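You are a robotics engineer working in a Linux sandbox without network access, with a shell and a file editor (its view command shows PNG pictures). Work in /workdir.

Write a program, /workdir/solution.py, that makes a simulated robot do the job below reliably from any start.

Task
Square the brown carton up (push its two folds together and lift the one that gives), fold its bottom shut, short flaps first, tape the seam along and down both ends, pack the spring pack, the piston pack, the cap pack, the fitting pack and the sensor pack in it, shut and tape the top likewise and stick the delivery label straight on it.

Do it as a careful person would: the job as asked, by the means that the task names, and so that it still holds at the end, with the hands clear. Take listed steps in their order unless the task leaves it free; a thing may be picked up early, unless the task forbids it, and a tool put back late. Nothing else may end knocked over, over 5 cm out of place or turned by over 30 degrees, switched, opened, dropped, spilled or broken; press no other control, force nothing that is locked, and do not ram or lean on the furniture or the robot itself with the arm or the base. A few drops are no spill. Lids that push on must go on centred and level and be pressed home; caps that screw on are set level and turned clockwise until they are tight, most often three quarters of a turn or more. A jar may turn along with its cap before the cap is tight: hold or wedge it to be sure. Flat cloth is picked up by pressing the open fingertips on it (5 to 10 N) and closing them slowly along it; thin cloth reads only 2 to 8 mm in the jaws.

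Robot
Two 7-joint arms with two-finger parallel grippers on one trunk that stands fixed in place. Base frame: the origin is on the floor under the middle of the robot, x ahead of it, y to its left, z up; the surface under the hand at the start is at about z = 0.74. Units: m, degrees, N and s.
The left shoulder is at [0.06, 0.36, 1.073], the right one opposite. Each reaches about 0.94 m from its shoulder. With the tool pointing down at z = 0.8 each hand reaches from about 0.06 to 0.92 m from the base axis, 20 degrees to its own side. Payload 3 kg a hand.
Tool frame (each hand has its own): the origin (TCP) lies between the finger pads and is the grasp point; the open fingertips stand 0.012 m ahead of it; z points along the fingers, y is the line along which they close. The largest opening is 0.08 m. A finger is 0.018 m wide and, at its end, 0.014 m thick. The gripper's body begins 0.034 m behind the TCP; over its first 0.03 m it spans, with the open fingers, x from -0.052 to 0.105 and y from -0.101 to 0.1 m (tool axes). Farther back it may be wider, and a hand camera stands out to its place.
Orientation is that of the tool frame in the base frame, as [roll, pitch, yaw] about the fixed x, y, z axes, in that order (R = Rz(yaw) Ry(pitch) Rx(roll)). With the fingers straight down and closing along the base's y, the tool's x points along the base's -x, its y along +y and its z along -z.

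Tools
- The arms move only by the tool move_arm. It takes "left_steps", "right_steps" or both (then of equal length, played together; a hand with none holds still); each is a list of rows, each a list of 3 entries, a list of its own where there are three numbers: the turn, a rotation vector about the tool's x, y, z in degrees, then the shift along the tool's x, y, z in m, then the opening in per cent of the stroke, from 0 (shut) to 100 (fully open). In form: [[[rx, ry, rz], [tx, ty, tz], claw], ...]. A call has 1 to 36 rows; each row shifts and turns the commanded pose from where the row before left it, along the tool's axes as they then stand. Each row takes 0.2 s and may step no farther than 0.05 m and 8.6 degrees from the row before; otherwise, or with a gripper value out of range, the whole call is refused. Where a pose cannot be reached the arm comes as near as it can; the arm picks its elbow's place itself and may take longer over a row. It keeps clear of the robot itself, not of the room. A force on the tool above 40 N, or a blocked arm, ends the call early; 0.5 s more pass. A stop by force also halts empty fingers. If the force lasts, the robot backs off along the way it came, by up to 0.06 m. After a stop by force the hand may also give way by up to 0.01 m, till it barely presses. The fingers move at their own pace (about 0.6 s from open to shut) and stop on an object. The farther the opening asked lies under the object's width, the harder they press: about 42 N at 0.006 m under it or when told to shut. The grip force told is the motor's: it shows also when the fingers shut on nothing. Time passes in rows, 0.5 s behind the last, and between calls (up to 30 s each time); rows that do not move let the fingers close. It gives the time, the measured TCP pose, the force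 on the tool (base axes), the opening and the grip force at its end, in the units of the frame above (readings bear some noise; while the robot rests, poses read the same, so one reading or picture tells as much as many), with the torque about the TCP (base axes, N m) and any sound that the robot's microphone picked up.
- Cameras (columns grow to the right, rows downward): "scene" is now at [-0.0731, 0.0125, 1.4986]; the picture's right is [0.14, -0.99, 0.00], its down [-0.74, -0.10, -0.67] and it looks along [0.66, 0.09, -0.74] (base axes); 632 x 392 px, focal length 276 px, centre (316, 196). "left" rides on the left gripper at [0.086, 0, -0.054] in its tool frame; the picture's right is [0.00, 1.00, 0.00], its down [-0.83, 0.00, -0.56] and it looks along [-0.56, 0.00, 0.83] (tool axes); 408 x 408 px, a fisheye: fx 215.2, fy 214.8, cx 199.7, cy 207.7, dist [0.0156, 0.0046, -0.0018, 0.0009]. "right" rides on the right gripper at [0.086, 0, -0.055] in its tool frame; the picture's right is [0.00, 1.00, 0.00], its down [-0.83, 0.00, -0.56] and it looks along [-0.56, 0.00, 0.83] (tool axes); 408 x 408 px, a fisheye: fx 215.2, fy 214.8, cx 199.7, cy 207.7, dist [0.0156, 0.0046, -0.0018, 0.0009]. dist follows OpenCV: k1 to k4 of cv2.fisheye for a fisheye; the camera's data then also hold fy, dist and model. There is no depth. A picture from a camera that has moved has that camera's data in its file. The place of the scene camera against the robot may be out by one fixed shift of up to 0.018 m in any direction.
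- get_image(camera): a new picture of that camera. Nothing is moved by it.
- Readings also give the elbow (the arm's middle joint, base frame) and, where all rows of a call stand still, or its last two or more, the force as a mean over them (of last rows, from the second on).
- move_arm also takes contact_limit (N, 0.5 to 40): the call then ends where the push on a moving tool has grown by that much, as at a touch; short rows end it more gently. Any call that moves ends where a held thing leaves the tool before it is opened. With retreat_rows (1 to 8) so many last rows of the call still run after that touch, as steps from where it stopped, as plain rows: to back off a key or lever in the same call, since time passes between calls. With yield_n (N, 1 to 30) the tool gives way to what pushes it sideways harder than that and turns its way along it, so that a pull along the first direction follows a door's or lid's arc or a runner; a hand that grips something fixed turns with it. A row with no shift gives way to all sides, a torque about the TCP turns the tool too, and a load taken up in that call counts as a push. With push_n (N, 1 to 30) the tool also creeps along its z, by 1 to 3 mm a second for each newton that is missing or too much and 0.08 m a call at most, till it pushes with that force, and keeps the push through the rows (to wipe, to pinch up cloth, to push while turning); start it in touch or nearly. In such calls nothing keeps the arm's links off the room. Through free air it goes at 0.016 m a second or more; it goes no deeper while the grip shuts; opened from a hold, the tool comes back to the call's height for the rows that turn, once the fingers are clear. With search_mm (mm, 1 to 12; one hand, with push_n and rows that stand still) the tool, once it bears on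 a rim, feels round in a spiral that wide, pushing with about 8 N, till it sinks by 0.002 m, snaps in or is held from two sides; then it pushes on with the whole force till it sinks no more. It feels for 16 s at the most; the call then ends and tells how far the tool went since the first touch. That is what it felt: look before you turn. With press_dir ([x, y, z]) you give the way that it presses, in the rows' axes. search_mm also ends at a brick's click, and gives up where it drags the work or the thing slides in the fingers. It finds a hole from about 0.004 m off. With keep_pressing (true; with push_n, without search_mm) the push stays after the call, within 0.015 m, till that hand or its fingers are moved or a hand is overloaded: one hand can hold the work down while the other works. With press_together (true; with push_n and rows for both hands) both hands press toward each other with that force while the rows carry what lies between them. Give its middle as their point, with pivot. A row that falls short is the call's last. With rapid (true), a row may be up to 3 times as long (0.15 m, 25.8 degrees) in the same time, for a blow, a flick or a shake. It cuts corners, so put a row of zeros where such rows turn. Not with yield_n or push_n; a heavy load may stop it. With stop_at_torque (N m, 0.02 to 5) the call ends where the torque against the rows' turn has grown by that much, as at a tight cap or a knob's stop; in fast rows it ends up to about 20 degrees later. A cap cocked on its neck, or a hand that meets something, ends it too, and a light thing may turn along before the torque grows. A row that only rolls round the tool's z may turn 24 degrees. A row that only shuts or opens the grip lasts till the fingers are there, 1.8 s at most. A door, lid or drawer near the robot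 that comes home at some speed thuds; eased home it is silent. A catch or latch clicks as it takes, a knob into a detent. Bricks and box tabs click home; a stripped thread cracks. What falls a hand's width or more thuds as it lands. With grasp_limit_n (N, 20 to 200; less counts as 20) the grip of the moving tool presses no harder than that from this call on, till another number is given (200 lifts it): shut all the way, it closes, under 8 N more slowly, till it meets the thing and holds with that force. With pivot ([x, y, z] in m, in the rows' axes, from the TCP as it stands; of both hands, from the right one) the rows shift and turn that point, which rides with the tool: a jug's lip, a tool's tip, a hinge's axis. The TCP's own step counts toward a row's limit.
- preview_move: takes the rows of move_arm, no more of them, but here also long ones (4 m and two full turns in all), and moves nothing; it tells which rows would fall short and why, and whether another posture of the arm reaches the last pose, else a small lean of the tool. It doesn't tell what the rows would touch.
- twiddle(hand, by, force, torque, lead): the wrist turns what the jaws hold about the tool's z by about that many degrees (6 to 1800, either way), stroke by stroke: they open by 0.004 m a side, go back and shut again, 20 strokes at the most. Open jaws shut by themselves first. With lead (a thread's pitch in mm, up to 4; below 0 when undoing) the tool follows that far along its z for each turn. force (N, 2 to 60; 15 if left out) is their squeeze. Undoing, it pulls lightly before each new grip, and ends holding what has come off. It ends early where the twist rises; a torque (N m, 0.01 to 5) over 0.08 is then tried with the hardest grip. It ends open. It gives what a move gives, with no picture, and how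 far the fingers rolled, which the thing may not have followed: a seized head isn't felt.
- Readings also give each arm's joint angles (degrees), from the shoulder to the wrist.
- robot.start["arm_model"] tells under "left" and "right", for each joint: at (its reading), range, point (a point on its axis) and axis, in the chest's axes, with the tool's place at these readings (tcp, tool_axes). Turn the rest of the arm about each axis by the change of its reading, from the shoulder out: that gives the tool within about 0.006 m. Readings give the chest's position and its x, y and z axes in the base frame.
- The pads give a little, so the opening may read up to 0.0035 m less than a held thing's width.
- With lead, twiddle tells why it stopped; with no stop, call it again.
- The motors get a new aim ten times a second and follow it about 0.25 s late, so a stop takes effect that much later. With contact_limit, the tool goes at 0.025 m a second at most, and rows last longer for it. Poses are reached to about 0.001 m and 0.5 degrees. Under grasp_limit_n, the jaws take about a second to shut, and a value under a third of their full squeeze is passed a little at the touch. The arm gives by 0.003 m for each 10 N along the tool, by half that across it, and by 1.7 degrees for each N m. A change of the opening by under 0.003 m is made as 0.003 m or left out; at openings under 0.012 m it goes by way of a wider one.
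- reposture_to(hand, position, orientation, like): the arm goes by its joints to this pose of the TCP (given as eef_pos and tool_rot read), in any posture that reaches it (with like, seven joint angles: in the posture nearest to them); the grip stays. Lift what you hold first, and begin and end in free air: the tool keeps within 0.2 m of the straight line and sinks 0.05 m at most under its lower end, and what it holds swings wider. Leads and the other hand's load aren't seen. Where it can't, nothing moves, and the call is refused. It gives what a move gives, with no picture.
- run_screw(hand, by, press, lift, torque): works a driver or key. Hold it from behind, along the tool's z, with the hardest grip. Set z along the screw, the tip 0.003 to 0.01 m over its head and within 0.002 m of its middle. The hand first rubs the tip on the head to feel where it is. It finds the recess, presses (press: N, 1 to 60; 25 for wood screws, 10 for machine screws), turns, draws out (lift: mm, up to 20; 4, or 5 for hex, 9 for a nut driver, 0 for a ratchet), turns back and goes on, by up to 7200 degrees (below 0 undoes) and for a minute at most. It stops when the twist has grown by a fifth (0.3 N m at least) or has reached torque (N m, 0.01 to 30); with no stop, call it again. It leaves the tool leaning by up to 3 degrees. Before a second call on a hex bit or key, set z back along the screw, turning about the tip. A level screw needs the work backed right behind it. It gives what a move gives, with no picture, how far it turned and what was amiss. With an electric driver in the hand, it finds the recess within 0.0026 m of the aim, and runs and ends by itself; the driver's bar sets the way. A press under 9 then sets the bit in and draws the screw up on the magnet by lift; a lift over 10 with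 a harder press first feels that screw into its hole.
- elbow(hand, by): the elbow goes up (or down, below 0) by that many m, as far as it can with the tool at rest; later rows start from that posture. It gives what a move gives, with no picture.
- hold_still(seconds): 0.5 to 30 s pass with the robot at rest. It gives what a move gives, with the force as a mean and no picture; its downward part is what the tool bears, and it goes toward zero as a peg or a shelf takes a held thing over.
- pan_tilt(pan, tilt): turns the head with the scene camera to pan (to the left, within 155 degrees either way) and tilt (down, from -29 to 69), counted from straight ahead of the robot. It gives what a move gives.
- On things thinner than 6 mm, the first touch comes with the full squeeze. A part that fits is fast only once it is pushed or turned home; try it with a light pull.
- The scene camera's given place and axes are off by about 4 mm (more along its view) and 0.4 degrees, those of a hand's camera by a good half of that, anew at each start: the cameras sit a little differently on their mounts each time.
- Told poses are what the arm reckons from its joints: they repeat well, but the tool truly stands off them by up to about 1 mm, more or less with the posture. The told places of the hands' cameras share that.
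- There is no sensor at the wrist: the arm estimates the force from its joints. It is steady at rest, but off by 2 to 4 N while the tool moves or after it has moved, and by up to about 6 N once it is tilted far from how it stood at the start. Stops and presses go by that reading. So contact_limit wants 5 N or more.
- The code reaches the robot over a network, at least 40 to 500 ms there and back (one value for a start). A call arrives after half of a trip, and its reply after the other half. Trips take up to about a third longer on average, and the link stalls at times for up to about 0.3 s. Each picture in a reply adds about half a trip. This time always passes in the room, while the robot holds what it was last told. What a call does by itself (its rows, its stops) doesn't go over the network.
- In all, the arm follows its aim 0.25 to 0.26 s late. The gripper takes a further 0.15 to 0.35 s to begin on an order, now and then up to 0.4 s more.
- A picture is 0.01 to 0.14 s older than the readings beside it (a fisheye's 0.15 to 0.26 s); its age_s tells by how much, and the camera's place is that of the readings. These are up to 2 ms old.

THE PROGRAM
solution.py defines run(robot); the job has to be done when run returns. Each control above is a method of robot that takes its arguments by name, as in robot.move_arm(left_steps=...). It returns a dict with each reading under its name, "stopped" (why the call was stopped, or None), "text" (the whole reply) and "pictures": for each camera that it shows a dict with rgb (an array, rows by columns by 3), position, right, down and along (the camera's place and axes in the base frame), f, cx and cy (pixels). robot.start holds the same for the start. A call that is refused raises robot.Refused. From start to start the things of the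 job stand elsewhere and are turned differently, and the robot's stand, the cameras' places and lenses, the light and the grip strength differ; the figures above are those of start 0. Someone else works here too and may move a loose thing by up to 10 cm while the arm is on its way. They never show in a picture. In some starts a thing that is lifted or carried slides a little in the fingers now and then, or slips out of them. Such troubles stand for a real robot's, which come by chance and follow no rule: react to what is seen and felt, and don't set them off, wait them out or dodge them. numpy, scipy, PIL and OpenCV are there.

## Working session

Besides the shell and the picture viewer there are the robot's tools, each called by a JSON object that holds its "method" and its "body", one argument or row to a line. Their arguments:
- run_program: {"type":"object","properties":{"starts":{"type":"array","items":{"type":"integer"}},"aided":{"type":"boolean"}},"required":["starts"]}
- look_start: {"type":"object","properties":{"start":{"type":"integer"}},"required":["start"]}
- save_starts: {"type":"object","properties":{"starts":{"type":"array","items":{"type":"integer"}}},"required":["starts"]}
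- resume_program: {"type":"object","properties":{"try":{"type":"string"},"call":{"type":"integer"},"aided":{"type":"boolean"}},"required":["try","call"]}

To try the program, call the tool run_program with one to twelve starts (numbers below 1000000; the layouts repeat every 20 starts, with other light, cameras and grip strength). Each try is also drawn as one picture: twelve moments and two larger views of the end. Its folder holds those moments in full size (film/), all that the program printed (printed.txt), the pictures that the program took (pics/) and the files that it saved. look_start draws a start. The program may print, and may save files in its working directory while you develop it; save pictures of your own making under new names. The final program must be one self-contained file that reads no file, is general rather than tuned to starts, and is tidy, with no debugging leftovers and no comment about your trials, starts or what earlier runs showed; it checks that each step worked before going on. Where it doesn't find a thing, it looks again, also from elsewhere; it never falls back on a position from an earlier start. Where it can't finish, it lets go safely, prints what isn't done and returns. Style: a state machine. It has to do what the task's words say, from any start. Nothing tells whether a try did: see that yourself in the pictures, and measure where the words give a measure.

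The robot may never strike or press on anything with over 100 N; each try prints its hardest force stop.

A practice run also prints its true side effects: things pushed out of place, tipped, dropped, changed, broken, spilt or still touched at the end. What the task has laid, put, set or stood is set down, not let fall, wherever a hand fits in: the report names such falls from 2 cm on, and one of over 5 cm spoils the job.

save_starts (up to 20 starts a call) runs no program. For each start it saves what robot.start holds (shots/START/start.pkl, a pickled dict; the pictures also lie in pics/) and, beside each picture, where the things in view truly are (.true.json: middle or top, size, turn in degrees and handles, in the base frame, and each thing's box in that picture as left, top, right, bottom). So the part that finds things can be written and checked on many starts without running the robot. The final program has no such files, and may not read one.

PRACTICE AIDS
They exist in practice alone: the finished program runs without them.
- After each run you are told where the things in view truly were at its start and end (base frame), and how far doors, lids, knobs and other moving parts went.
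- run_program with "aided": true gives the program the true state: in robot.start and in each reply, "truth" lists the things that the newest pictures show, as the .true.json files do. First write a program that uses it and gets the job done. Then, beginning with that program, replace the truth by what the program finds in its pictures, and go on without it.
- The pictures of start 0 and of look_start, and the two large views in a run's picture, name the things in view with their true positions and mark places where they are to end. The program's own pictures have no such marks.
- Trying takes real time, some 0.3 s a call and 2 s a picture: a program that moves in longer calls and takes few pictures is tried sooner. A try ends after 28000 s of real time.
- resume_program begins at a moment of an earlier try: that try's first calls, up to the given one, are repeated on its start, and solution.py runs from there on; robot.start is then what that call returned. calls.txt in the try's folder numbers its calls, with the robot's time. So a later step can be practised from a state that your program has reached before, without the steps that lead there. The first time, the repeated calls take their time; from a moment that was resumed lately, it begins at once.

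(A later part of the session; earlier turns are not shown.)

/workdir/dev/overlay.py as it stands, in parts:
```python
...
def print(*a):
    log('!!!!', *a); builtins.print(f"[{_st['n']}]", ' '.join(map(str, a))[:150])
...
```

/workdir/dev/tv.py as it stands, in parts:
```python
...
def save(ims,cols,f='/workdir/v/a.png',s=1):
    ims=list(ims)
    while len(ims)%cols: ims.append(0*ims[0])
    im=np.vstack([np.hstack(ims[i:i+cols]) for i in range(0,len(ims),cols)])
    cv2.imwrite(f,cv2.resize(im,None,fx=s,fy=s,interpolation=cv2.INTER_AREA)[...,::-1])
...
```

{"method": "run_program", "body": {
  "starts": [252,253,254,255,256,257,258,259,260,261,262,271],
  "aided": false
}}

```text
start 252: the program ran to its end; ended at 1046 s after 480 calls; force stops 0; side effects: none; picture: runs/093_start252/film.png
truly, at the start (base frame, m): brown carton middle [0.525, -0.09, 0.742], turned -90.0 degrees; spring pack middle [0.416, 0.124, 0.756], turned 85.0 degrees; brown carton inside top [0.48, -0.09, 0.823], turned -90.0 degrees; piston pack middle [0.615, 0.084, 0.755], turned 110.0 degrees; cap pack middle [0.471, 0.22, 0.761], turned 173.0 degrees; fitting pack middle [0.533, 0.123, 0.755], turned 111.0 degrees; sensor pack middle [0.446, 0.303, 0.758], turned -83.0 degrees; delivery label middle [0.615, 0.215, 0.815], turned -90.0 degrees; brown carton left wall middle [0.525, -0.05, 0.748], turned to 2.0 degrees (shut 90.0, open 0.0); brown carton back wall middle [0.525, -0.25, 0.751], turned to 178.0 degrees (shut 90.0, open 0.0); brown carton front top flap middle [0.616, -0.09, 0.742], turned to 0.0 degrees (shut 90.0, open 0.0); label feeder middle [0.641, 0.215, 0.777], turned -90.0 degrees; brown carton left top flap middle [0.612,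 -0.05, 0.748], turned to 0.0 degrees (shut 90.0, open 0.0); brown carton front bottom flap middle [0.434, -0.09, 0.742], turned to 0.0 degrees (shut 90.0, open 0.0); brown carton back top flap middle [0.616, -0.25, 0.751], turned to 0.0 degrees (shut 90.0, open 0.0); brown carton left bottom flap middle [0.438, -0.05, 0.748], turned to 0.0 degrees (shut 90.0, open 0.0)
truly, at the end (base frame, m): brown carton middle [0.582, -0.264, 0.792], turned -180.0 degrees; delivery label middle [0.58, -0.218, 0.845], turned -91.0 degrees; red tape gun middle [0.549, -0.478, 0.769], turned 5.0 degrees; label feeder middle [0.641, 0.215, 0.777], turned -90.0 degrees; brown carton front top flap middle [0.582, -0.223, 0.843], turned to 90.1 degrees (shut 90.0, open 0.0); brown carton right top flap middle [0.499, -0.181, 0.839], turned to 89.8 degrees (shut 90.0, open 0.0); brown carton right wall middle [0.458, -0.182, 0.792], turned to 88.1 degrees (shut 90.0, open 0.0); brown carton back top flap middle [0.577, -0.141, 0.843], turned to 90.1 degrees (shut 90.0, open 0.0)
truly, parts that move: brown carton left wall turns from 90 (shut) to 0 (open) degrees: 2 at the start, 2 to 133.2 on the way, 88.1 at the end; brown carton back wall turns from 90 (shut) to 0 (open) degrees: 178 at the start, 46.8 to 178 on the way, 91.9 at the end; brown carton front top flap turns from 90 (shut) to 0 (open) degrees: 0 at the start, -88.3 to 90.3 on the way, 90.1 at the end; brown carton left top flap turns from 90 (shut) to 0 (open) degrees: 0 at the start, -4.2 to 90.4 on the way, 89.8 at the end; brown carton front bottom flap turns from 90 (shut) to 0 (open) degrees: 0 at the start, -90.5 to 90.3 on the way, 90 at the end; brown carton back top flap turns from 90 (shut) to 0 (open) degrees: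 0 at the start, -87.8 to 90.3 on the way, 90.1 at the end; brown carton left bottom flap turns from 90 (shut) to 0 (open) degrees: 0 at the start, 0 to 91 on the way, 89.7 at the end; brown carton back bottom flap turns from 90 (shut) to 0 (open) degrees: 0 at the start, -90.1 to 90.3 on the way, 90 at the end
Trouble in state clear: the jaws did not close on what they were to hold
The job is done.

start 253: the program ran to its end; ended at 1012 s after 462 calls; force stops 0; side effects: none; picture: runs/093_start253/film.png
truly, at the start (base frame, m): brown carton middle [0.536, -0.172, 0.742], turned -85.0 degrees; spring pack middle [0.488, 0.286, 0.756], turned 34.0 degrees; brown carton inside top [0.492, -0.176, 0.823], turned -85.0 degrees; piston pack middle [0.543, 0.091, 0.755], turned 63.0 degrees; cap pack middle [0.629, 0.245, 0.761], turned 54.0 degrees; fitting pack middle [0.634, 0.141, 0.755], turned 30.0 degrees; sensor pack middle [0.735, 0.003, 0.758], turned -82.0 degrees; delivery label middle [0.75, 0.157, 0.815], turned -95.0 degrees; label feeder middle [0.775, 0.155, 0.777], turned -95.0 degrees; brown carton back bottom flap middle [0.461, -0.34, 0.751], turned to 0.0 degrees (shut 90.0, open 0.0); brown carton back wall middle [0.552, -0.331, 0.751], turned to 178.0 degrees (shut 90.0, open 0.0); brown carton front bottom flap middle [0.445, -0.181, 0.742], turned to 0.0 degrees (shut 90.0, open 0.0); brown carton left bottom flap middle [0.445, -0.141, 0.748], turned to 0.0 degrees (shut 90.0, open 0.0); brown carton left wall middle [0.532, -0.132, 0.748], turned to 2.0 degrees (shut 90.0, open 0.0); brown carton back top flap middle [0.642, -0.323, 0.751], turned to 0.0 degrees (shut 90.0, open 0.0); brown carton front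 top flap middle [0.627, -0.163, 0.742], turned to 0.0 degrees (shut 90.0, open 0.0)
truly, at the end (base frame, m): brown carton middle [0.588, -0.263, 0.792], turned -179.0 degrees; delivery label middle [0.586, -0.216, 0.845], turned -90.0 degrees; red tape gun middle [0.646, -0.526, 0.769], turned 6.0 degrees; brown carton front top flap middle [0.587, -0.222, 0.843], turned to 90.1 degrees (shut 90.0, open 0.0); brown carton right top flap middle [0.504, -0.181, 0.839], turned to 89.8 degrees (shut 90.0, open 0.0); label feeder middle [0.775, 0.155, 0.777], turned -95.0 degrees; brown carton right wall middle [0.463, -0.182, 0.792], turned to 88.7 degrees (shut 90.0, open 0.0)
truly, parts that move: brown carton back bottom flap turns from 90 (shut) to 0 (open) degrees: 0 at the start, -89.7 to 90.3 on the way, 90 at the end; brown carton back wall turns from 90 (shut) to 0 (open) degrees: 178 at the start, 46.9 to 178 on the way, 91.3 at the end; brown carton front bottom flap turns from 90 (shut) to 0 (open) degrees: 0 at the start, -90.4 to 90.3 on the way, 90 at the end; brown carton left bottom flap turns from 90 (shut) to 0 (open) degrees: 0 at the start, 0 to 91.3 on the way, 89.7 at the end; brown carton left wall turns from 90 (shut) to 0 (open) degrees: 2 at the start, 2 to 133.1 on the way, 88.7 at the end; brown carton back top flap turns from 90 (shut) to 0 (open) degrees: 0 at the start, -88 to 90.3 on the way, 90.1 at the end; brown carton front top flap turns from 90 (shut) to 0 (open) degrees: 0 at the start, -84.9 to 90.3 on the way, 90.1 at the end; brown carton left top flap turns from 90 (shut) to 0 (open) degrees: 0 at the start, -1.5 to 90.5 on the way, 89.8 at the end
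The job is done.

start 254: the program ran to its end; ended at 1062 s after 491 calls; force stops 0; side effects: none; picture: runs/093_start254/film.png
truly, at the start (base frame, m): brown carton middle [0.581, -0.228, 0.742], turned -94.0 degrees; spring pack middle [0.476, -0.021, 0.756], turned 32.0 degrees; brown carton inside top [0.537, -0.225, 0.823], turned -94.0 degrees; piston pack middle [0.487, 0.242, 0.755], turned -56.0 degrees; cap pack middle [0.542, 0.122, 0.761], turned -102.0 degrees; fitting pack middle [0.46, 0.095, 0.755], turned 150.0 degrees; sensor pack middle [0.643, -0.012, 0.758], turned 119.0 degrees; delivery label middle [0.672, 0.116, 0.815], turned -66.0 degrees; label feeder middle [0.696, 0.127, 0.777], turned -66.0 degrees; brown carton back wall middle [0.571, -0.388, 0.751], turned to 178.0 degrees (shut 90.0, open 0.0); brown carton back bottom flap middle [0.48, -0.382, 0.751], turned to 0.0 degrees (shut 90.0, open 0.0); brown carton back top flap middle [0.662, -0.394, 0.751], turned to 0.0 degrees (shut 90.0, open 0.0); brown carton left wall middle [0.584, -0.188, 0.748], turned to 2.0 degrees (shut 90.0, open 0.0); brown carton front bottom flap middle [0.49, -0.222, 0.742], turned to 0.0 degrees (shut 90.0, open 0.0); brown carton left bottom flap middle [0.497, -0.182, 0.748], turned to 0.0 degrees (shut 90.0, open 0.0); brown carton front top flap middle [0.672, -0.234, 0.742], turned to 0.0 degrees (shut 90.0, open 0.0)
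truly, at the end (base frame, m): brown carton middle [0.556, -0.32, 0.792], turned -180.0 degrees; delivery label middle [0.55, -0.277, 0.845], turned -89.0 degrees; brown carton front top flap middle [0.556, -0.28, 0.843], turned to 90.1 degrees (shut 90.0, open 0.0); red tape gun middle [0.594, -0.575, 0.769], turned 6.0 degrees; brown carton right top flap middle [0.471, -0.238, 0.839], turned to 89.8 degrees (shut 90.0, open 0.0); brown carton back top flap middle [0.549, -0.198, 0.843], turned to 90.1 degrees (shut 90.0, open 0.0); label feeder middle [0.696, 0.127, 0.777], turned -66.0 degrees; brown carton right wall middle [0.43, -0.239, 0.792], turned to 87.6 degrees (shut 90.0, open 0.0)
truly, parts that move: brown carton back wall turns from 90 (shut) to 0 (open) degrees: 178 at the start, 47.1 to 178 on the way, 92.4 at the end; brown carton back bottom flap turns from 90 (shut) to 0 (open) degrees: 0 at the start, -89.9 to 90.3 on the way, 90 at the end; brown carton back top flap turns from 90 (shut) to 0 (open) degrees: 0 at the start, -88.8 to 90.3 on the way, 90.1 at the end; brown carton left wall turns from 90 (shut) to 0 (open) degrees: 2 at the start, 2 to 132.9 on the way, 87.6 at the end; brown carton front bottom flap turns from 90 (shut) to 0 (open) degrees: 0 at the start, -90.3 to 90.3 on the way, 90 at the end; brown carton left bottom flap turns from 90 (shut) to 0 (open) degrees: 0 at the start, 0 to 91 on the way, 89.7 at the end; brown carton front top flap turns from 90 (shut) to 0 (open) degrees: 0 at the start, -87.8 to 90.3 on the way, 90.1 at the end; brown carton left top flap turns from 90 (shut) to 0 (open) degrees: 0 at the start, -1.6 to 90.5 on the way, 89.8 at the end
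The job is done.

start 255: the program ran to its end; ended at 1105 s after 509 calls; force stops 0; side effects: none; picture: runs/093_start255/film.png
truly, at the start (base frame, m): brown carton middle [0.675, -0.14, 0.742], turned -90.0 degrees; spring pack middle [0.569, 0.028, 0.756], turned 44.0 degrees; brown carton inside top [0.63, -0.14, 0.823], turned -90.0 degrees; piston pack middle [0.541, 0.226, 0.755], turned -91.0 degrees; cap pack middle [0.664, 0.148, 0.761], turned 85.0 degrees; fitting pack middle [0.655, 0.055, 0.755], turned -95.0 degrees; sensor pack middle [0.786, 0.032, 0.758], turned -8.0 degrees; delivery label middle [0.765, 0.165, 0.815], turned -90.0 degrees; brown carton back bottom flap middle [0.584, -0.3, 0.751], turned to 0.0 degrees (shut 90.0, open 0.0); brown carton back wall middle [0.675, -0.3, 0.751], turned to 178.0 degrees (shut 90.0, open 0.0); brown carton front bottom flap middle [0.584, -0.14, 0.742], turned to 0.0 degrees (shut 90.0, open 0.0); brown carton left bottom flap middle [0.588, -0.1, 0.748], turned to 0.0 degrees (shut 90.0, open 0.0); brown carton left wall middle [0.675, -0.1, 0.748], turned to 2.0 degrees (shut 90.0, open 0.0); label feeder middle [0.791, 0.165, 0.777], turned -90.0 degrees; brown carton back top flap middle [0.766, -0.3, 0.751], turned to 0.0 degrees (shut 90.0, open 0.0); brown carton front top flap middle [0.766, -0.14, 0.742], turned to 0.0 degrees (shut 90.0, open 0.0)
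truly, at the end (base frame, m): brown carton middle [0.593, -0.262, 0.792], turned 180.0 degrees; delivery label middle [0.59, -0.216, 0.845], turned -89.0 degrees; brown carton front top flap middle [0.593, -0.221, 0.843], turned to 90.1 degrees (shut 90.0, open 0.0); red tape gun middle [0.697, -0.523, 0.769], turned 5.0 degrees; brown carton right top flap middle [0.511, -0.18, 0.839], turned to 89.8 degrees (shut 90.0, open 0.0); brown carton right wall middle [0.471, -0.18, 0.792], turned to 89.8 degrees (shut 90.0, open 0.0); label feeder middle [0.791, 0.165, 0.777], turned -90.0 degrees
truly, parts that move: brown carton back bottom flap turns from 90 (shut) to 0 (open) degrees: 0 at the start, -90 to 90.3 on the way, 90 at the end; brown carton back wall turns from 90 (shut) to 0 (open) degrees: 178 at the start, 47.2 to 178 on the way, 90.2 at the end; brown carton front bottom flap turns from 90 (shut) to 0 (open) degrees: 0 at the start, -90.5 to 90.3 on the way, 90 at the end; brown carton left bottom flap turns from 90 (shut) to 0 (open) degrees: 0 at the start, 0 to 90.5 on the way, 89.7 at the end; brown carton left wall turns from 90 (shut) to 0 (open) degrees: 2 at the start, 2 to 132.8 on the way, 89.8 at the end; brown carton back top flap turns from 90 (shut) to 0 (open) degrees: 0 at the start, -88.5 to 90.3 on the way, 90.1 at the end; brown carton front top flap turns from 90 (shut) to 0 (open) degrees: 0 at the start, -87.2 to 90.3 on the way, 90.1 at the end; brown carton left top flap turns from 90 (shut) to 0 (open) degrees: 0 at the start, -1.5 to 90.2 on the way, 89.8 at the end
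The job is done.

start 256: the program ran to its end; ended at 1175 s after 544 calls; force stops 0; side effects: none; picture: runs/093_start256/film.png
truly, at the start (base frame, m): brown carton middle [0.623, -0.199, 0.742], turned -82.0 degrees; spring pack middle [0.589, 0.025, 0.756], turned 2.0 degrees; brown carton inside top [0.579, -0.206, 0.823], turned -82.0 degrees; piston pack middle [0.708, 0.142, 0.755], turned 37.0 degrees; cap pack middle [0.619, 0.263, 0.761], turned -165.0 degrees; fitting pack middle [0.836, -0.116, 0.755], turned -116.0 degrees; sensor pack middle [0.724, 0.033, 0.758], turned -91.0 degrees; delivery label middle [0.82, 0.114, 0.815], turned -78.0 degrees; brown carton front bottom flap middle [0.533, -0.212, 0.742], turned to 0.0 degrees (shut 90.0, open 0.0); brown carton left bottom flap middle [0.531, -0.172, 0.748], turned to 0.0 degrees (shut 90.0, open 0.0); brown carton left wall middle [0.618, -0.16, 0.748], turned to 2.0 degrees (shut 90.0, open 0.0); brown carton back bottom flap middle [0.555, -0.37, 0.751], turned to 0.0 degrees (shut 90.0, open 0.0); brown carton back wall middle [0.646, -0.358, 0.751], turned to 178.0 degrees (shut 90.0, open 0.0); brown carton left top flap middle [0.704, -0.147, 0.748], turned to 0.0 degrees (shut 90.0, open 0.0); brown carton front top flap middle [0.714, -0.187, 0.742], turned to 0.0 degrees (shut 90.0, open 0.0); brown carton back top flap middle [0.736, -0.345, 0.751], turned to 0.0 degrees (shut 90.0, open 0.0)
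truly, at the end (base frame, m): brown carton middle [0.595, -0.263, 0.792], turned 180.0 degrees; delivery label middle [0.592, -0.219, 0.845], turned -91.0 degrees; brown carton front top flap middle [0.595, -0.222, 0.843], turned to 90.1 degrees (shut 90.0, open 0.0); red tape gun middle [0.694, -0.579, 0.769], turned 6.0 degrees; brown carton right top flap middle [0.511, -0.179, 0.839], turned to 89.8 degrees (shut 90.0, open 0.0); brown carton right wall middle [0.47, -0.181, 0.792], turned to 87.6 degrees (shut 90.0, open 0.0)
truly, parts that move: brown carton front bottom flap turns from 90 (shut) to 0 (open) degrees: 0 at the start, -90 to 90.3 on the way, 90 at the end; brown carton left bottom flap turns from 90 (shut) to 0 (open) degrees: 0 at the start, 0 to 92.1 on the way, 89.7 at the end; brown carton left wall turns from 90 (shut) to 0 (open) degrees: 2 at the start, 2 to 133.6 on the way, 87.6 at the end; brown carton back bottom flap turns from 90 (shut) to 0 (open) degrees: 0 at the start, -89.8 to 90.3 on the way, 90 at the end; brown carton back wall turns from 90 (shut) to 0 (open) degrees: 178 at the start, 46.4 to 178 on the way, 92.4 at the end; brown carton left top flap turns from 90 (shut) to 0 (open) degrees: 0 at the start, -1.5 to 91 on the way, 89.8 at the end; brown carton front top flap turns from 90 (shut) to 0 (open) degrees: 0 at the start, -88.3 to 90.3 on the way, 90.1 at the end; brown carton back top flap turns from 90 (shut) to 0 (open) degrees: 0 at the start, -88.4 to 90.3 on the way, 90.1 at the end
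The job is done.

start 257: the program ran to its end; ended at 1107 s after 512 calls; force stops 0; side effects: none; picture: runs/093_start257/film.png
truly, at the start (base frame, m): brown carton middle [0.626, -0.113, 0.742], turned -112.0 degrees; spring pack middle [0.553, 0.115, 0.756], turned -146.0 degrees; brown carton inside top [0.585, -0.096, 0.823], turned -112.0 degrees; piston pack middle [0.514, 0.322, 0.755], turned 40.0 degrees; cap pack middle [0.627, 0.252, 0.761], turned -104.0 degrees; fitting pack middle [0.663, 0.067, 0.755], turned 106.0 degrees; sensor pack middle [0.781, 0.076, 0.758], turned 60.0 degrees; delivery label middle [0.737, 0.193, 0.815], turned -73.0 degrees; brown carton back bottom flap middle [0.481, -0.227, 0.751], turned to 0.0 degrees (shut 90.0, open 0.0); brown carton back wall middle [0.566, -0.261, 0.751], turned to 178.0 degrees (shut 90.0, open 0.0); brown carton front bottom flap middle [0.542, -0.079, 0.742], turned to 0.0 degrees (shut 90.0, open 0.0); brown carton left bottom flap middle [0.56, -0.043, 0.748], turned to 0.0 degrees (shut 90.0, open 0.0); label feeder middle [0.762, 0.201, 0.777], turned -73.0 degrees; brown carton back top flap middle [0.651, -0.295, 0.751], turned to 0.0 degrees (shut 90.0, open 0.0); brown carton left wall middle [0.641, -0.076, 0.748], turned to 2.0 degrees (shut 90.0, open 0.0); brown carton front top flap middle [0.711, -0.147, 0.742], turned to 0.0 degrees (shut 90.0, open 0.0)
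truly, at the end (base frame, m): brown carton middle [0.586, -0.263, 0.792], turned -180.0 degrees; delivery label middle [0.585, -0.218, 0.845], turned -90.0 degrees; red tape gun middle [0.644, -0.477, 0.769], turned 5.0 degrees; brown carton front top flap middle [0.586, -0.222, 0.843], turned to 90.1 degrees (shut 90.0, open 0.0); brown carton right top flap middle [0.502, -0.179, 0.839], turned to 89.8 degrees (shut 90.0, open 0.0); label feeder middle [0.762, 0.201, 0.777], turned -73.0 degrees; brown carton right wall middle [0.461, -0.181, 0.792], turned to 87.7 degrees (shut 90.0, open 0.0); brown carton back top flap middle [0.58, -0.14, 0.843], turned to 90.1 degrees (shut 90.0, open 0.0)
truly, parts that move: brown carton back bottom flap turns from 90 (shut) to 0 (open) degrees: 0 at the start, -89.7 to 90.3 on the way, 90 at the end; brown carton back wall turns from 90 (shut) to 0 (open) degrees: 178 at the start, 46.4 to 178 on the way, 92.3 at the end; brown carton front bottom flap turns from 90 (shut) to 0 (open) degrees: 0 at the start, -90.9 to 90.3 on the way, 90 at the end; brown carton left bottom flap turns from 90 (shut) to 0 (open) degrees: 0 at the start, 0 to 91.6 on the way, 89.7 at the end; brown carton back top flap turns from 90 (shut) to 0 (open) degrees: 0 at the start, -88.8 to 90.3 on the way, 90.1 at the end; brown carton left wall turns from 90 (shut) to 0 (open) degrees: 2 at the start, 2 to 133.6 on the way, 87.7 at the end; brown carton front top flap turns from 90 (shut) to 0 (open) degrees: 0 at the start, -88.1 to 90.3 on the way, 90.1 at the end; brown carton left top flap turns from 90 (shut) to 0 (open) degrees: 0 at the start, -1.5 to 90.3 on the way, 89.8 at the end
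The job is done.

start 258: the program ran to its end; ended at 1116 s after 513 calls; force stops 0; side effects: none; picture: runs/093_start258/film.png
truly, at the start (base frame, m): brown carton middle [0.684, -0.089, 0.742], turned -99.0 degrees; spring pack middle [0.545, 0.115, 0.756], turned -105.0 degrees; brown carton inside top [0.64, -0.082, 0.823], turned -99.0 degrees; piston pack middle [0.555, 0.336, 0.755], turned -84.0 degrees; cap pack middle [0.63, 0.227, 0.761], turned 75.0 degrees; fitting pack middle [0.66, 0.124, 0.755], turned 7.0 degrees; sensor pack middle [0.751, 0.076, 0.758], turned 2.0 degrees; delivery label middle [0.743, 0.232, 0.815], turned -79.0 degrees; brown carton back bottom flap middle [0.569, -0.233, 0.751], turned to 0.0 degrees (shut 90.0, open 0.0); brown carton front bottom flap middle [0.594, -0.075, 0.742], turned to 0.0 degrees (shut 90.0, open 0.0); brown carton back wall middle [0.659, -0.247, 0.751], turned to 178.0 degrees (shut 90.0, open 0.0); brown carton left bottom flap middle [0.604, -0.036, 0.748], turned to 0.0 degrees (shut 90.0, open 0.0); brown carton left wall middle [0.69, -0.05, 0.748], turned to 2.0 degrees (shut 90.0, open 0.0); brown carton back top flap middle [0.749, -0.262, 0.751], turned to 0.0 degrees (shut 90.0, open 0.0); label feeder middle [0.769, 0.237, 0.777], turned -79.0 degrees; brown carton front top flap middle [0.774, -0.104, 0.742], turned to 0.0 degrees (shut 90.0, open 0.0)
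truly, at the end (base frame, m): brown carton middle [0.594, -0.262, 0.792], turned 180.0 degrees; delivery label middle [0.588, -0.218, 0.845], turned -90.0 degrees; brown carton front top flap middle [0.594, -0.221, 0.843], turned to 90.1 degrees (shut 90.0, open 0.0); red tape gun middle [0.696, -0.479, 0.769], turned 5.0 degrees; brown carton right top flap middle [0.509, -0.179, 0.839], turned to 89.8 degrees (shut 90.0, open 0.0); label feeder middle [0.769, 0.237, 0.777], turned -79.0 degrees; brown carton right wall middle [0.469, -0.18, 0.792], turned to 87.6 degrees (shut 90.0, open 0.0)
truly, parts that move: brown carton back bottom flap turns from 90 (shut) to 0 (open) degrees: 0 at the start, -89.9 to 90.3 on the way, 90 at the end; brown carton front bottom flap turns from 90 (shut) to 0 (open) degrees: 0 at the start, -90.5 to 90.3 on the way, 90 at the end; brown carton back wall turns from 90 (shut) to 0 (open) degrees: 178 at the start, 45.9 to 178 on the way, 92.4 at the end; brown carton left bottom flap turns from 90 (shut) to 0 (open) degrees: 0 at the start, 0 to 92.2 on the way, 89.7 at the end; brown carton left wall turns from 90 (shut) to 0 (open) degrees: 2 at the start, 2 to 134.1 on the way, 87.6 at the end; brown carton back top flap turns from 90 (shut) to 0 (open) degrees: 0 at the start, -88.8 to 90.3 on the way, 90.1 at the end; brown carton front top flap turns from 90 (shut) to 0 (open) degrees: 0 at the start, -87.1 to 90.3 on the way, 90.1 at the end; brown carton left top flap turns from 90 (shut) to 0 (open) degrees: 0 at the start, -1.5 to 90.9 on the way, 89.8 at the end
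Trouble in state pack: stopped in row 4 (left hand): the held thing left the tool; the commanded pose is now the measured one
Trouble in state pack: the fingers met something on their way to the piston pack
The job is done.

start 259: the program ran to its end; ended at 1480 s after 700 calls; force stops 2, the hardest at 40 N; side effects: none; picture: runs/093_start259/film.png
truly, at the start (base frame, m): brown carton middle [0.55, -0.222, 0.742], turned -81.0 degrees; spring pack middle [0.582, -0.014, 0.756], turned -178.0 degrees; brown carton inside top [0.506, -0.229, 0.823], turned -81.0 degrees; piston pack middle [0.514, 0.187, 0.755], turned -136.0 degrees; cap pack middle [0.613, 0.202, 0.761], turned -116.0 degrees; fitting pack middle [0.585, 0.057, 0.755], turned -94.0 degrees; sensor pack middle [0.715, -0.003, 0.758], turned -65.0 degrees; delivery label middle [0.762, 0.125, 0.815], turned -102.0 degrees; brown carton left wall middle [0.543, -0.183, 0.748], turned to 2.0 degrees (shut 90.0, open 0.0); brown carton left bottom flap middle [0.457, -0.196, 0.748], turned to 0.0 degrees (shut 90.0, open 0.0); brown carton front bottom flap middle [0.459, -0.236, 0.742], turned to 0.0 degrees (shut 90.0, open 0.0); brown carton left top flap middle [0.63, -0.169, 0.748], turned to 0.0 degrees (shut 90.0, open 0.0); brown carton front top flap middle [0.64, -0.208, 0.742], turned to 0.0 degrees (shut 90.0, open 0.0); brown carton back wall middle [0.574, -0.38, 0.751], turned to 178.0 degrees (shut 90.0, open 0.0); brown carton back bottom flap middle [0.484, -0.394, 0.751], turned to 0.0 degrees (shut 90.0, open 0.0); brown carton back top flap middle [0.664, -0.366, 0.751], turned to 0.0 degrees (shut 90.0, open 0.0)
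truly, at the end (base frame, m): brown carton middle [0.584, -0.262, 0.792], turned -180.0 degrees; delivery label middle [0.582, -0.212, 0.845], turned -90.0 degrees; red tape gun middle [0.648, -0.571, 0.769], turned 5.0 degrees; brown carton front top flap middle [0.584, -0.221, 0.843], turned to 90.1 degrees (shut 90.0, open 0.0); brown carton right top flap middle [0.5, -0.179, 0.839], turned to 89.8 degrees (shut 90.0, open 0.0); brown carton right wall middle [0.459, -0.181, 0.792], turned to 87.6 degrees (shut 90.0, open 0.0); brown carton back top flap middle [0.577, -0.139, 0.843], turned to 90.1 degrees (shut 90.0, open 0.0)
truly, parts that move: brown carton left wall turns from 90 (shut) to 0 (open) degrees: 2 at the start, 2 to 132.9 on the way, 87.6 at the end; brown carton left bottom flap turns from 90 (shut) to 0 (open) degrees: 0 at the start, 0 to 90.6 on the way, 89.7 at the end; brown carton front bottom flap turns from 90 (shut) to 0 (open) degrees: 0 at the start, -90.4 to 90.3 on the way, 90 at the end; brown carton left top flap turns from 90 (shut) to 0 (open) degrees: 0 at the start, -4.8 to 90.5 on the way, 89.8 at the end; brown carton front top flap turns from 90 (shut) to 0 (open) degrees: 0 at the start, -87.9 to 90.3 on the way, 90.1 at the end; brown carton back wall turns from 90 (shut) to 0 (open) degrees: 178 at the start, 47.1 to 178 on the way, 92.4 at the end; brown carton back bottom flap turns from 90 (shut) to 0 (open) degrees: 0 at the start, -90.3 to 90.3 on the way, 90 at the end; brown carton back top flap turns from 90 (shut) to 0 (open) degrees: 0 at the start, -87.3 to 90.3 on the way, 90.1 at the end
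Trouble in state tape: stopped in row 10 (right hand): the held thing left the tool; the commanded pose is now the measured one
Trouble in state tape: stopped in row 12 (right hand): the held thing left the tool; the commanded pose is now the measured one
Trouble in state restore_gun: stopped in row 12 (right hand): the force on the tool passed its limit at 40 N (the readings are from after the stop); the commanded pose is now the measured one
Trouble in state pack: stopped in row 1 (left hand): the held thing left the tool; the commanded pose is now the measured one
Trouble in state pack: stopped in row 10 (left hand): the held thing left the tool; the commanded pose is now the measured one
The job is done.

start 260: the program ran to its end; ended at 1133 s after 496 calls; force stops 0; side effects: none; picture: runs/093_start260/film.png
truly, at the start (base frame, m): brown carton middle [0.575, -0.09, 0.742], turned -90.0 degrees; spring pack middle [0.46, 0.203, 0.756], turned -167.0 degrees; brown carton inside top [0.53, -0.09, 0.823], turned -90.0 degrees; piston pack middle [0.478, 0.272, 0.755], turned -2.0 degrees; cap pack middle [0.558, 0.215, 0.761], turned -88.0 degrees; fitting pack middle [0.587, 0.091, 0.755], turned -94.0 degrees; sensor pack middle [0.688, 0.087, 0.758], turned -177.0 degrees; delivery label middle [0.665, 0.215, 0.815], turned -90.0 degrees; brown carton back top flap middle [0.666, -0.25, 0.751], turned to 0.0 degrees (shut 90.0, open 0.0); brown carton back wall middle [0.575, -0.25, 0.751], turned to 178.0 degrees (shut 90.0, open 0.0); brown carton front top flap middle [0.666, -0.09, 0.742], turned to 0.0 degrees (shut 90.0, open 0.0); brown carton left top flap middle [0.662, -0.05, 0.748], turned to 0.0 degrees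 (shut 90.0, open 0.0); brown carton left wall middle [0.575, -0.05, 0.748], turned to 2.0 degrees (shut 90.0, open 0.0); carton leaflet middle [0.909, -0.17, 0.873], turned -90.0 degrees; brown carton back bottom flap middle [0.484, -0.25, 0.751], turned to 0.0 degrees (shut 90.0, open 0.0); label feeder middle [0.691, 0.215, 0.777], turned -90.0 degrees
truly, at the end (base frame, m): brown carton middle [0.587, -0.261, 0.792], turned -180.0 degrees; delivery label middle [0.582, -0.218, 0.845], turned -91.0 degrees; red tape gun middle [0.6, -0.476, 0.769], turned 5.0 degrees; label feeder middle [0.691, 0.215, 0.777], turned -90.0 degrees; brown carton front top flap middle [0.586, -0.22, 0.843], turned to 90.1 degrees (shut 90.0, open 0.0); brown carton right top flap middle [0.502, -0.178, 0.839], turned to 89.8 degrees (shut 90.0, open 0.0); brown carton right wall middle [0.461, -0.18, 0.792], turned to 87.8 degrees (shut 90.0, open 0.0)
truly, parts that move: brown carton back top flap turns from 90 (shut) to 0 (open) degrees: 0 at the start, -88.2 to 90.3 on the way, 90.1 at the end; brown carton back wall turns from 90 (shut) to 0 (open) degrees: 178 at the start, 46.2 to 178 on the way, 92.2 at the end; brown carton front top flap turns from 90 (shut) to 0 (open) degrees: 0 at the start, -87.8 to 90.3 on the way, 90.1 at the end; brown carton left top flap turns from 90 (shut) to 0 (open) degrees: 0 at the start, -2.3 to 90.4 on the way, 89.8 at the end; brown carton left wall turns from 90 (shut) to 0 (open) degrees: 2 at the start, 2 to 133.8 on the way, 87.8 at the end; brown carton back bottom flap turns from 90 (shut) to 0 (open) degrees: 0 at the start, -90.5 to 90.3 on the way, 90 at the end; brown carton left bottom flap turns from 90 (shut) to 0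 (open) degrees: 0 at the start, 0 to 93.2 on the way, 89.7 at the end; brown carton front bottom flap turns from 90 (shut) to 0 (open) degrees: 0 at the start, -90.1 to 90.3 on the way, 90 at the end
The job is done.

start 261: the program ran to its end; ended at 1600 s after 711 calls; force stops 0; side effects: none; picture: runs/093_start261/film.png
truly, at the start (base frame, m): brown carton middle [0.725, -0.19, 0.742], turned -90.0 degrees; spring pack middle [0.617, 0.024, 0.756], turned -76.0 degrees; brown carton inside top [0.68, -0.19, 0.823], turned -90.0 degrees; piston pack middle [0.62, 0.175, 0.755], turned 30.0 degrees; cap pack middle [0.726, 0.119, 0.761], turned 89.0 degrees; fitting pack middle [0.705, 0.005, 0.755], turned -95.0 degrees; sensor pack middle [0.84, -0.021, 0.758], turned -89.0 degrees; delivery label middle [0.815, 0.115, 0.815], turned -90.0 degrees; brown carton back bottom flap middle [0.634, -0.35, 0.751], turned to 0.0 degrees (shut 90.0, open 0.0); brown carton back wall middle [0.725, -0.35, 0.751], turned to 178.0 degrees (shut 90.0, open 0.0); brown carton front bottom flap middle [0.634, -0.19, 0.742], turned to 0.0 degrees (shut 90.0, open 0.0); brown carton left bottom flap middle [0.638, -0.15, 0.748], turned to 0.0 degrees (shut 90.0, open 0.0); brown carton back top flap middle [0.816, -0.35, 0.751], turned to 0.0 degrees (shut 90.0, open 0.0); brown carton left wall middle [0.725, -0.15, 0.748], turned to 2.0 degrees (shut 90.0, open 0.0); brown carton front top flap middle [0.816, -0.19, 0.742], turned to 0.0 degrees (shut 90.0, open 0.0); red tape gun middle [0.743, -0.578, 0.769], turned 5.0 degrees
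truly, at the end (base frame, m): brown carton middle [0.64, -0.203, 0.792], turned 180.0 degrees; delivery label middle [0.642, -0.157, 0.845], turned -90.0 degrees; red tape gun middle [0.745, -0.58, 0.769], turned 5.0 degrees; brown carton front top flap middle [0.64, -0.163, 0.843], turned to 90.0 degrees (shut 90.0, open 0.0); brown carton back top flap middle [0.64, -0.08, 0.843], turned to 90.0 degrees (shut 90.0, open 0.0)
truly, parts that move: brown carton back bottom flap turns from 90 (shut) to 0 (open) degrees: 0 at the start, -89.8 to 90.3 on the way, 90 at the end; brown carton back wall turns from 90 (shut) to 0 (open) degrees: 178 at the start, 46.7 to 178 on the way, 90.2 at the end; brown carton front bottom flap turns from 90 (shut) to 0 (open) degrees: 0 at the start, -90.3 to 90.3 on the way, 90 at the end; brown carton left bottom flap turns from 90 (shut) to 0 (open) degrees: 0 at the start, 0 to 90 on the way, 89.7 at the end; brown carton back top flap turns from 90 (shut) to 0 (open) degrees: 0 at the start, -89.1 to 90.3 on the way, 90 at the end; brown carton left wall turns from 90 (shut) to 0 (open) degrees: 2 at the start, 2 to 133.3 on the way, 89.8 at the end; brown carton front top flap turns from 90 (shut) to 0 (open) degrees: 0 at the start, -87.6 to 90.3 on the way, 90 at the end; brown carton left top flap turns from 90 (shut) to 0 (open) degrees: 0 at the start, -1.4 to 90.8 on the way, 89.7 at the end
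Trouble in state pack: stopped in row 4 (left hand): the held thing left the tool; the commanded pose is now the measured one
Trouble in state pack: stopped in row 12 (left hand): the held thing left the tool; the commanded pose is now the measured one
Trouble in state pack: stopped in row 5 (left hand): the held thing left the tool; the commanded pose is now the measured one
Trouble in state tape: stopped in row 7 (right hand): the held thing left the tool; the commanded pose is now the measured one
The job is done.

start 262: the program ran to its end; ended at 1237 s after 594 calls; force stops 0; side effects: none; picture: runs/093_start262/film.png
truly, at the start (base frame, m): brown carton middle [0.615, -0.161, 0.742], turned -86.0 degrees; spring pack middle [0.501, -0.001, 0.756], turned -85.0 degrees; brown carton inside top [0.571, -0.163, 0.823], turned -86.0 degrees; piston pack middle [0.496, 0.17, 0.755], turned 104.0 degrees; cap pack middle [0.633, 0.18, 0.761], turned -95.0 degrees; fitting pack middle [0.62, 0.019, 0.755], turned 17.0 degrees; sensor pack middle [0.813, 0.016, 0.758], turned -169.0 degrees; delivery label middle [0.729, 0.196, 0.815], turned -90.0 degrees; brown carton back bottom flap middle [0.534, -0.326, 0.751], turned to 0.0 degrees (shut 90.0, open 0.0); brown carton back wall middle [0.625, -0.32, 0.751], turned to 178.0 degrees (shut 90.0, open 0.0); brown carton front bottom flap middle [0.524, -0.166, 0.742], turned to 0.0 degrees (shut 90.0, open 0.0); label feeder middle [0.755, 0.196, 0.777], turned -90.0 degrees; brown carton left bottom flap middle [0.525, -0.126, 0.748], turned to 0.0 degrees (shut 90.0, open 0.0); brown carton left wall middle [0.613, -0.12, 0.748], turned to 2.0 degrees (shut 90.0, open 0.0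); brown carton back top flap middle [0.717, -0.314, 0.751], turned to 0.0 degrees (shut 90.0, open 0.0); brown carton front top flap middle [0.706, -0.155, 0.742], turned to 0.0 degrees (shut 90.0, open 0.0)
truly, at the end (base frame, m): brown carton middle [0.587, -0.262, 0.792], turned 180.0 degrees; delivery label middle [0.578, -0.214, 0.845], turned -90.0 degrees; red tape gun middle [0.648, -0.526, 0.769], turned 6.0 degrees; brown carton front top flap middle [0.587, -0.221, 0.843], turned to 90.1 degrees (shut 90.0, open 0.0); brown carton right top flap middle [0.503, -0.179, 0.839], turned to 89.8 degrees (shut 90.0, open 0.0); label feeder middle [0.755, 0.196, 0.777], turned -90.0 degrees; brown carton right wall middle [0.462, -0.18, 0.792], turned to 87.7 degrees (shut 90.0, open 0.0); brown carton back top flap middle [0.581, -0.139, 0.843], turned to 90.1 degrees (shut 90.0, open 0.0)
truly, parts that move: brown carton back bottom flap turns from 90 (shut) to 0 (open) degrees: 0 at the start, -89.7 to 90.3 on the way, 90 at the end; brown carton back wall turns from 90 (shut) to 0 (open) degrees: 178 at the start, 46.9 to 178 on the way, 92.3 at the end; brown carton front bottom flap turns from 90 (shut) to 0 (open) degrees: 0 at the start, -90.2 to 90.3 on the way, 90 at the end; brown carton left bottom flap turns from 90 (shut) to 0 (open) degrees: 0 at the start, 0 to 93 on the way, 89.7 at the end; brown carton left wall turns from 90 (shut) to 0 (open) degrees: 2 at the start, 2 to 133.1 on the way, 87.7 at the end; brown carton back top flap turns from 90 (shut) to 0 (open) degrees: 0 at the start, -88.4 to 90.3 on the way, 90.1 at the end; brown carton front top flap turns from 90 (shut) to 0 (open) degrees: 0 at the start, -87.5 to 90.3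 on the way, 90.1 at the end; brown carton left top flap turns from 90 (shut) to 0 (open) degrees: 0 at the start, -1.7 to 90 on the way, 89.8 at the end
Trouble in state tape: stopped in row 5 (right hand): the held thing left the tool; the commanded pose is now the measured one
Trouble in state pack: stopped in row 20 (left hand): the held thing left the tool; the commanded pose is now the measured one
The job is done.

start 271: the program ran to its end; ended at 1121 s after 513 calls; force stops 0; side effects: none; picture: runs/093_start271/film.png
truly, at the start (base frame, m): brown carton middle [0.645, -0.217, 0.742], turned -78.0 degrees; spring pack middle [0.521, -0.013, 0.756], turned 171.0 degrees; brown carton inside top [0.601, -0.226, 0.823], turned -78.0 degrees; piston pack middle [0.497, 0.163, 0.755], turned 98.0 degrees; cap pack middle [0.623, 0.024, 0.761], turned -65.0 degrees; fitting pack middle [0.819, -0.119, 0.755], turned -100.0 degrees; sensor pack middle [0.644, 0.116, 0.758], turned 93.0 degrees; delivery label middle [0.772, 0.035, 0.815], turned -90.0 degrees; brown carton front bottom flap middle [0.555, -0.236, 0.742], turned to 0.0 degrees (shut 90.0, open 0.0); brown carton left bottom flap middle [0.551, -0.195, 0.748], turned to 0.0 degrees (shut 90.0, open 0.0); brown carton back bottom flap middle [0.589, -0.392, 0.751], turned to 0.0 degrees (shut 90.0, open 0.0); brown carton left wall middle [0.636, -0.177, 0.748], turned to 2.0 degrees (shut 90.0, open 0.0); brown carton back wall middle [0.678, -0.373, 0.751], turned to 178.0 degrees (shut 90.0, open 0.0); label feeder middle [0.798, 0.035, 0.777], turned -90.0 degrees; brown carton left top flap middle [0.722, -0.159, 0.748], turned to 0.0 degrees (shut 90.0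, open 0.0); brown carton front top flap middle [0.734, -0.197, 0.742], turned to 0.0 degrees (shut 90.0, open 0.0)
truly, at the end (base frame, m): brown carton middle [0.584, -0.262, 0.792], turned -180.0 degrees; delivery label middle [0.582, -0.221, 0.845], turned -89.0 degrees; brown carton front top flap middle [0.584, -0.222, 0.843], turned to 90.1 degrees (shut 90.0, open 0.0); red tape gun middle [0.645, -0.628, 0.769], turned 6.0 degrees; brown carton right top flap middle [0.499, -0.179, 0.839], turned to 89.8 degrees (shut 90.0, open 0.0); brown carton right wall middle [0.459, -0.181, 0.792], turned to 87.6 degrees (shut 90.0, open 0.0); brown carton back top flap middle [0.577, -0.14, 0.843], turned to 90.1 degrees (shut 90.0, open 0.0)
truly, parts that move: brown carton front bottom flap turns from 90 (shut) to 0 (open) degrees: 0 at the start, -89.8 to 90.3 on the way, 90 at the end; brown carton left bottom flap turns from 90 (shut) to 0 (open) degrees: 0 at the start, 0 to 91.3 on the way, 89.7 at the end; brown carton back bottom flap turns from 90 (shut) to 0 (open) degrees: 0 at the start, -89.4 to 90.3 on the way, 90 at the end; brown carton left wall turns from 90 (shut) to 0 (open) degrees: 2 at the start, 2 to 133.9 on the way, 87.6 at the end; brown carton back wall turns from 90 (shut) to 0 (open) degrees: 178 at the start, 46.1 to 178 on the way, 92.4 at the end; brown carton left top flap turns from 90 (shut) to 0 (open) degrees: 0 at the start, -1.4 to 90.2 on the way, 89.8 at the end; brown carton front top flap turns from 90 (shut) to 0 (open) degrees: 0 at the start, -88.1 to 90.3 on the way, 90.1 at the end; brown carton back top flap turns from 90 (shut) to 0 (open) degrees: 0 at the start, -88 to 90.3 on the way, 90.1 at the end
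The job is done.
```

```bash
cd /workdir; ls runs | grep 093; ls runs/093_start259; ls runs/093_start259/pics | tail -8; cat dev/mont.py; wc -l solution.py; ls -la solution.py
```

```text
093_start252
093_start253
093_start254
093_start255
093_start256
093_start257
093_start258
093_start259
093_start260
093_start261
093_start262
093_start271
calls.txt
film
film.png
pics
printed.txt
solution.py
735_right.json
735_right.png
749_left.json
749_left.png
750_right.json
750_right.png
752_right.json
752_right.png
import sys,pickle,numpy as np
from PIL import Image,ImageDraw
def load(f):
    if f.endswith('.pkl'): return Image.fromarray(pickle.load(open(f,'rb'))['rgb'])
    return Image.open(f).convert('RGB')
out,scale,cols=sys.argv[1],float(sys.argv[2]),int(sys.argv[3])
fs=sys.argv[4:]
ims=[load(f) for f in fs]
ims=[i.resize((int(i.width*scale),int(i.height*scale)),Image.LANCZOS) for i in ims]
w=max(i.width for i in ims);h=max(i.height for i in ims)
M=Image.new('RGB',(w*min(cols,len(ims)),h*((len(ims)+cols-1)//cols)))
for k,i in enumerate(ims):
    ImageDraw.Draw(i).text((4,4),fs[k].split('/')[-1],fill=(255,255,0))
    M.paste(i,((k%cols)*w,(k//cols)*h))
M.save(out)
2573 solution.py
-rw-r--r-- 1 agent agent 123065 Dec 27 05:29 solution.py
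```

```bash
cd /workdir; python3 - <<'E'
import glob
from PIL import Image, ImageDraw
ds=sorted(glob.glob('runs/093_start*'))
ims=[]
for d in ds:
    f=sorted(glob.glob(d+'/pics/*_right.png'))[-1]
    i=Image.open(f).convert('RGB').crop((40,20,370,300)).resize((462,392),Image.LANCZOS)
    ImageDraw.Draw(i).text((4,4),d[-3:],fill=(255,255,0))
    ims.append(i)
M=Image.new('RGB',(462*4,392*3))
for k,i in enumerate(ims): M.paste(i,((k%4)*462,(k//4)*392))
M.save('/tmp/m093.png')
print(Image.open(ds[0]+'/film.png').size)
E
ls runs/093_start259/film; for d in runs/093_start*; do cmp $d/solution.py solution.py; done
```

```text
(1280, 1000)
00_0s.png
01_66s.png
02_114s.png
03_162s.png
04_242s.png
05_340s.png
06_474s.png
07_666s.png
08_925s.png
09_1081s.png
10_1271s.png
11_1480s.png
```

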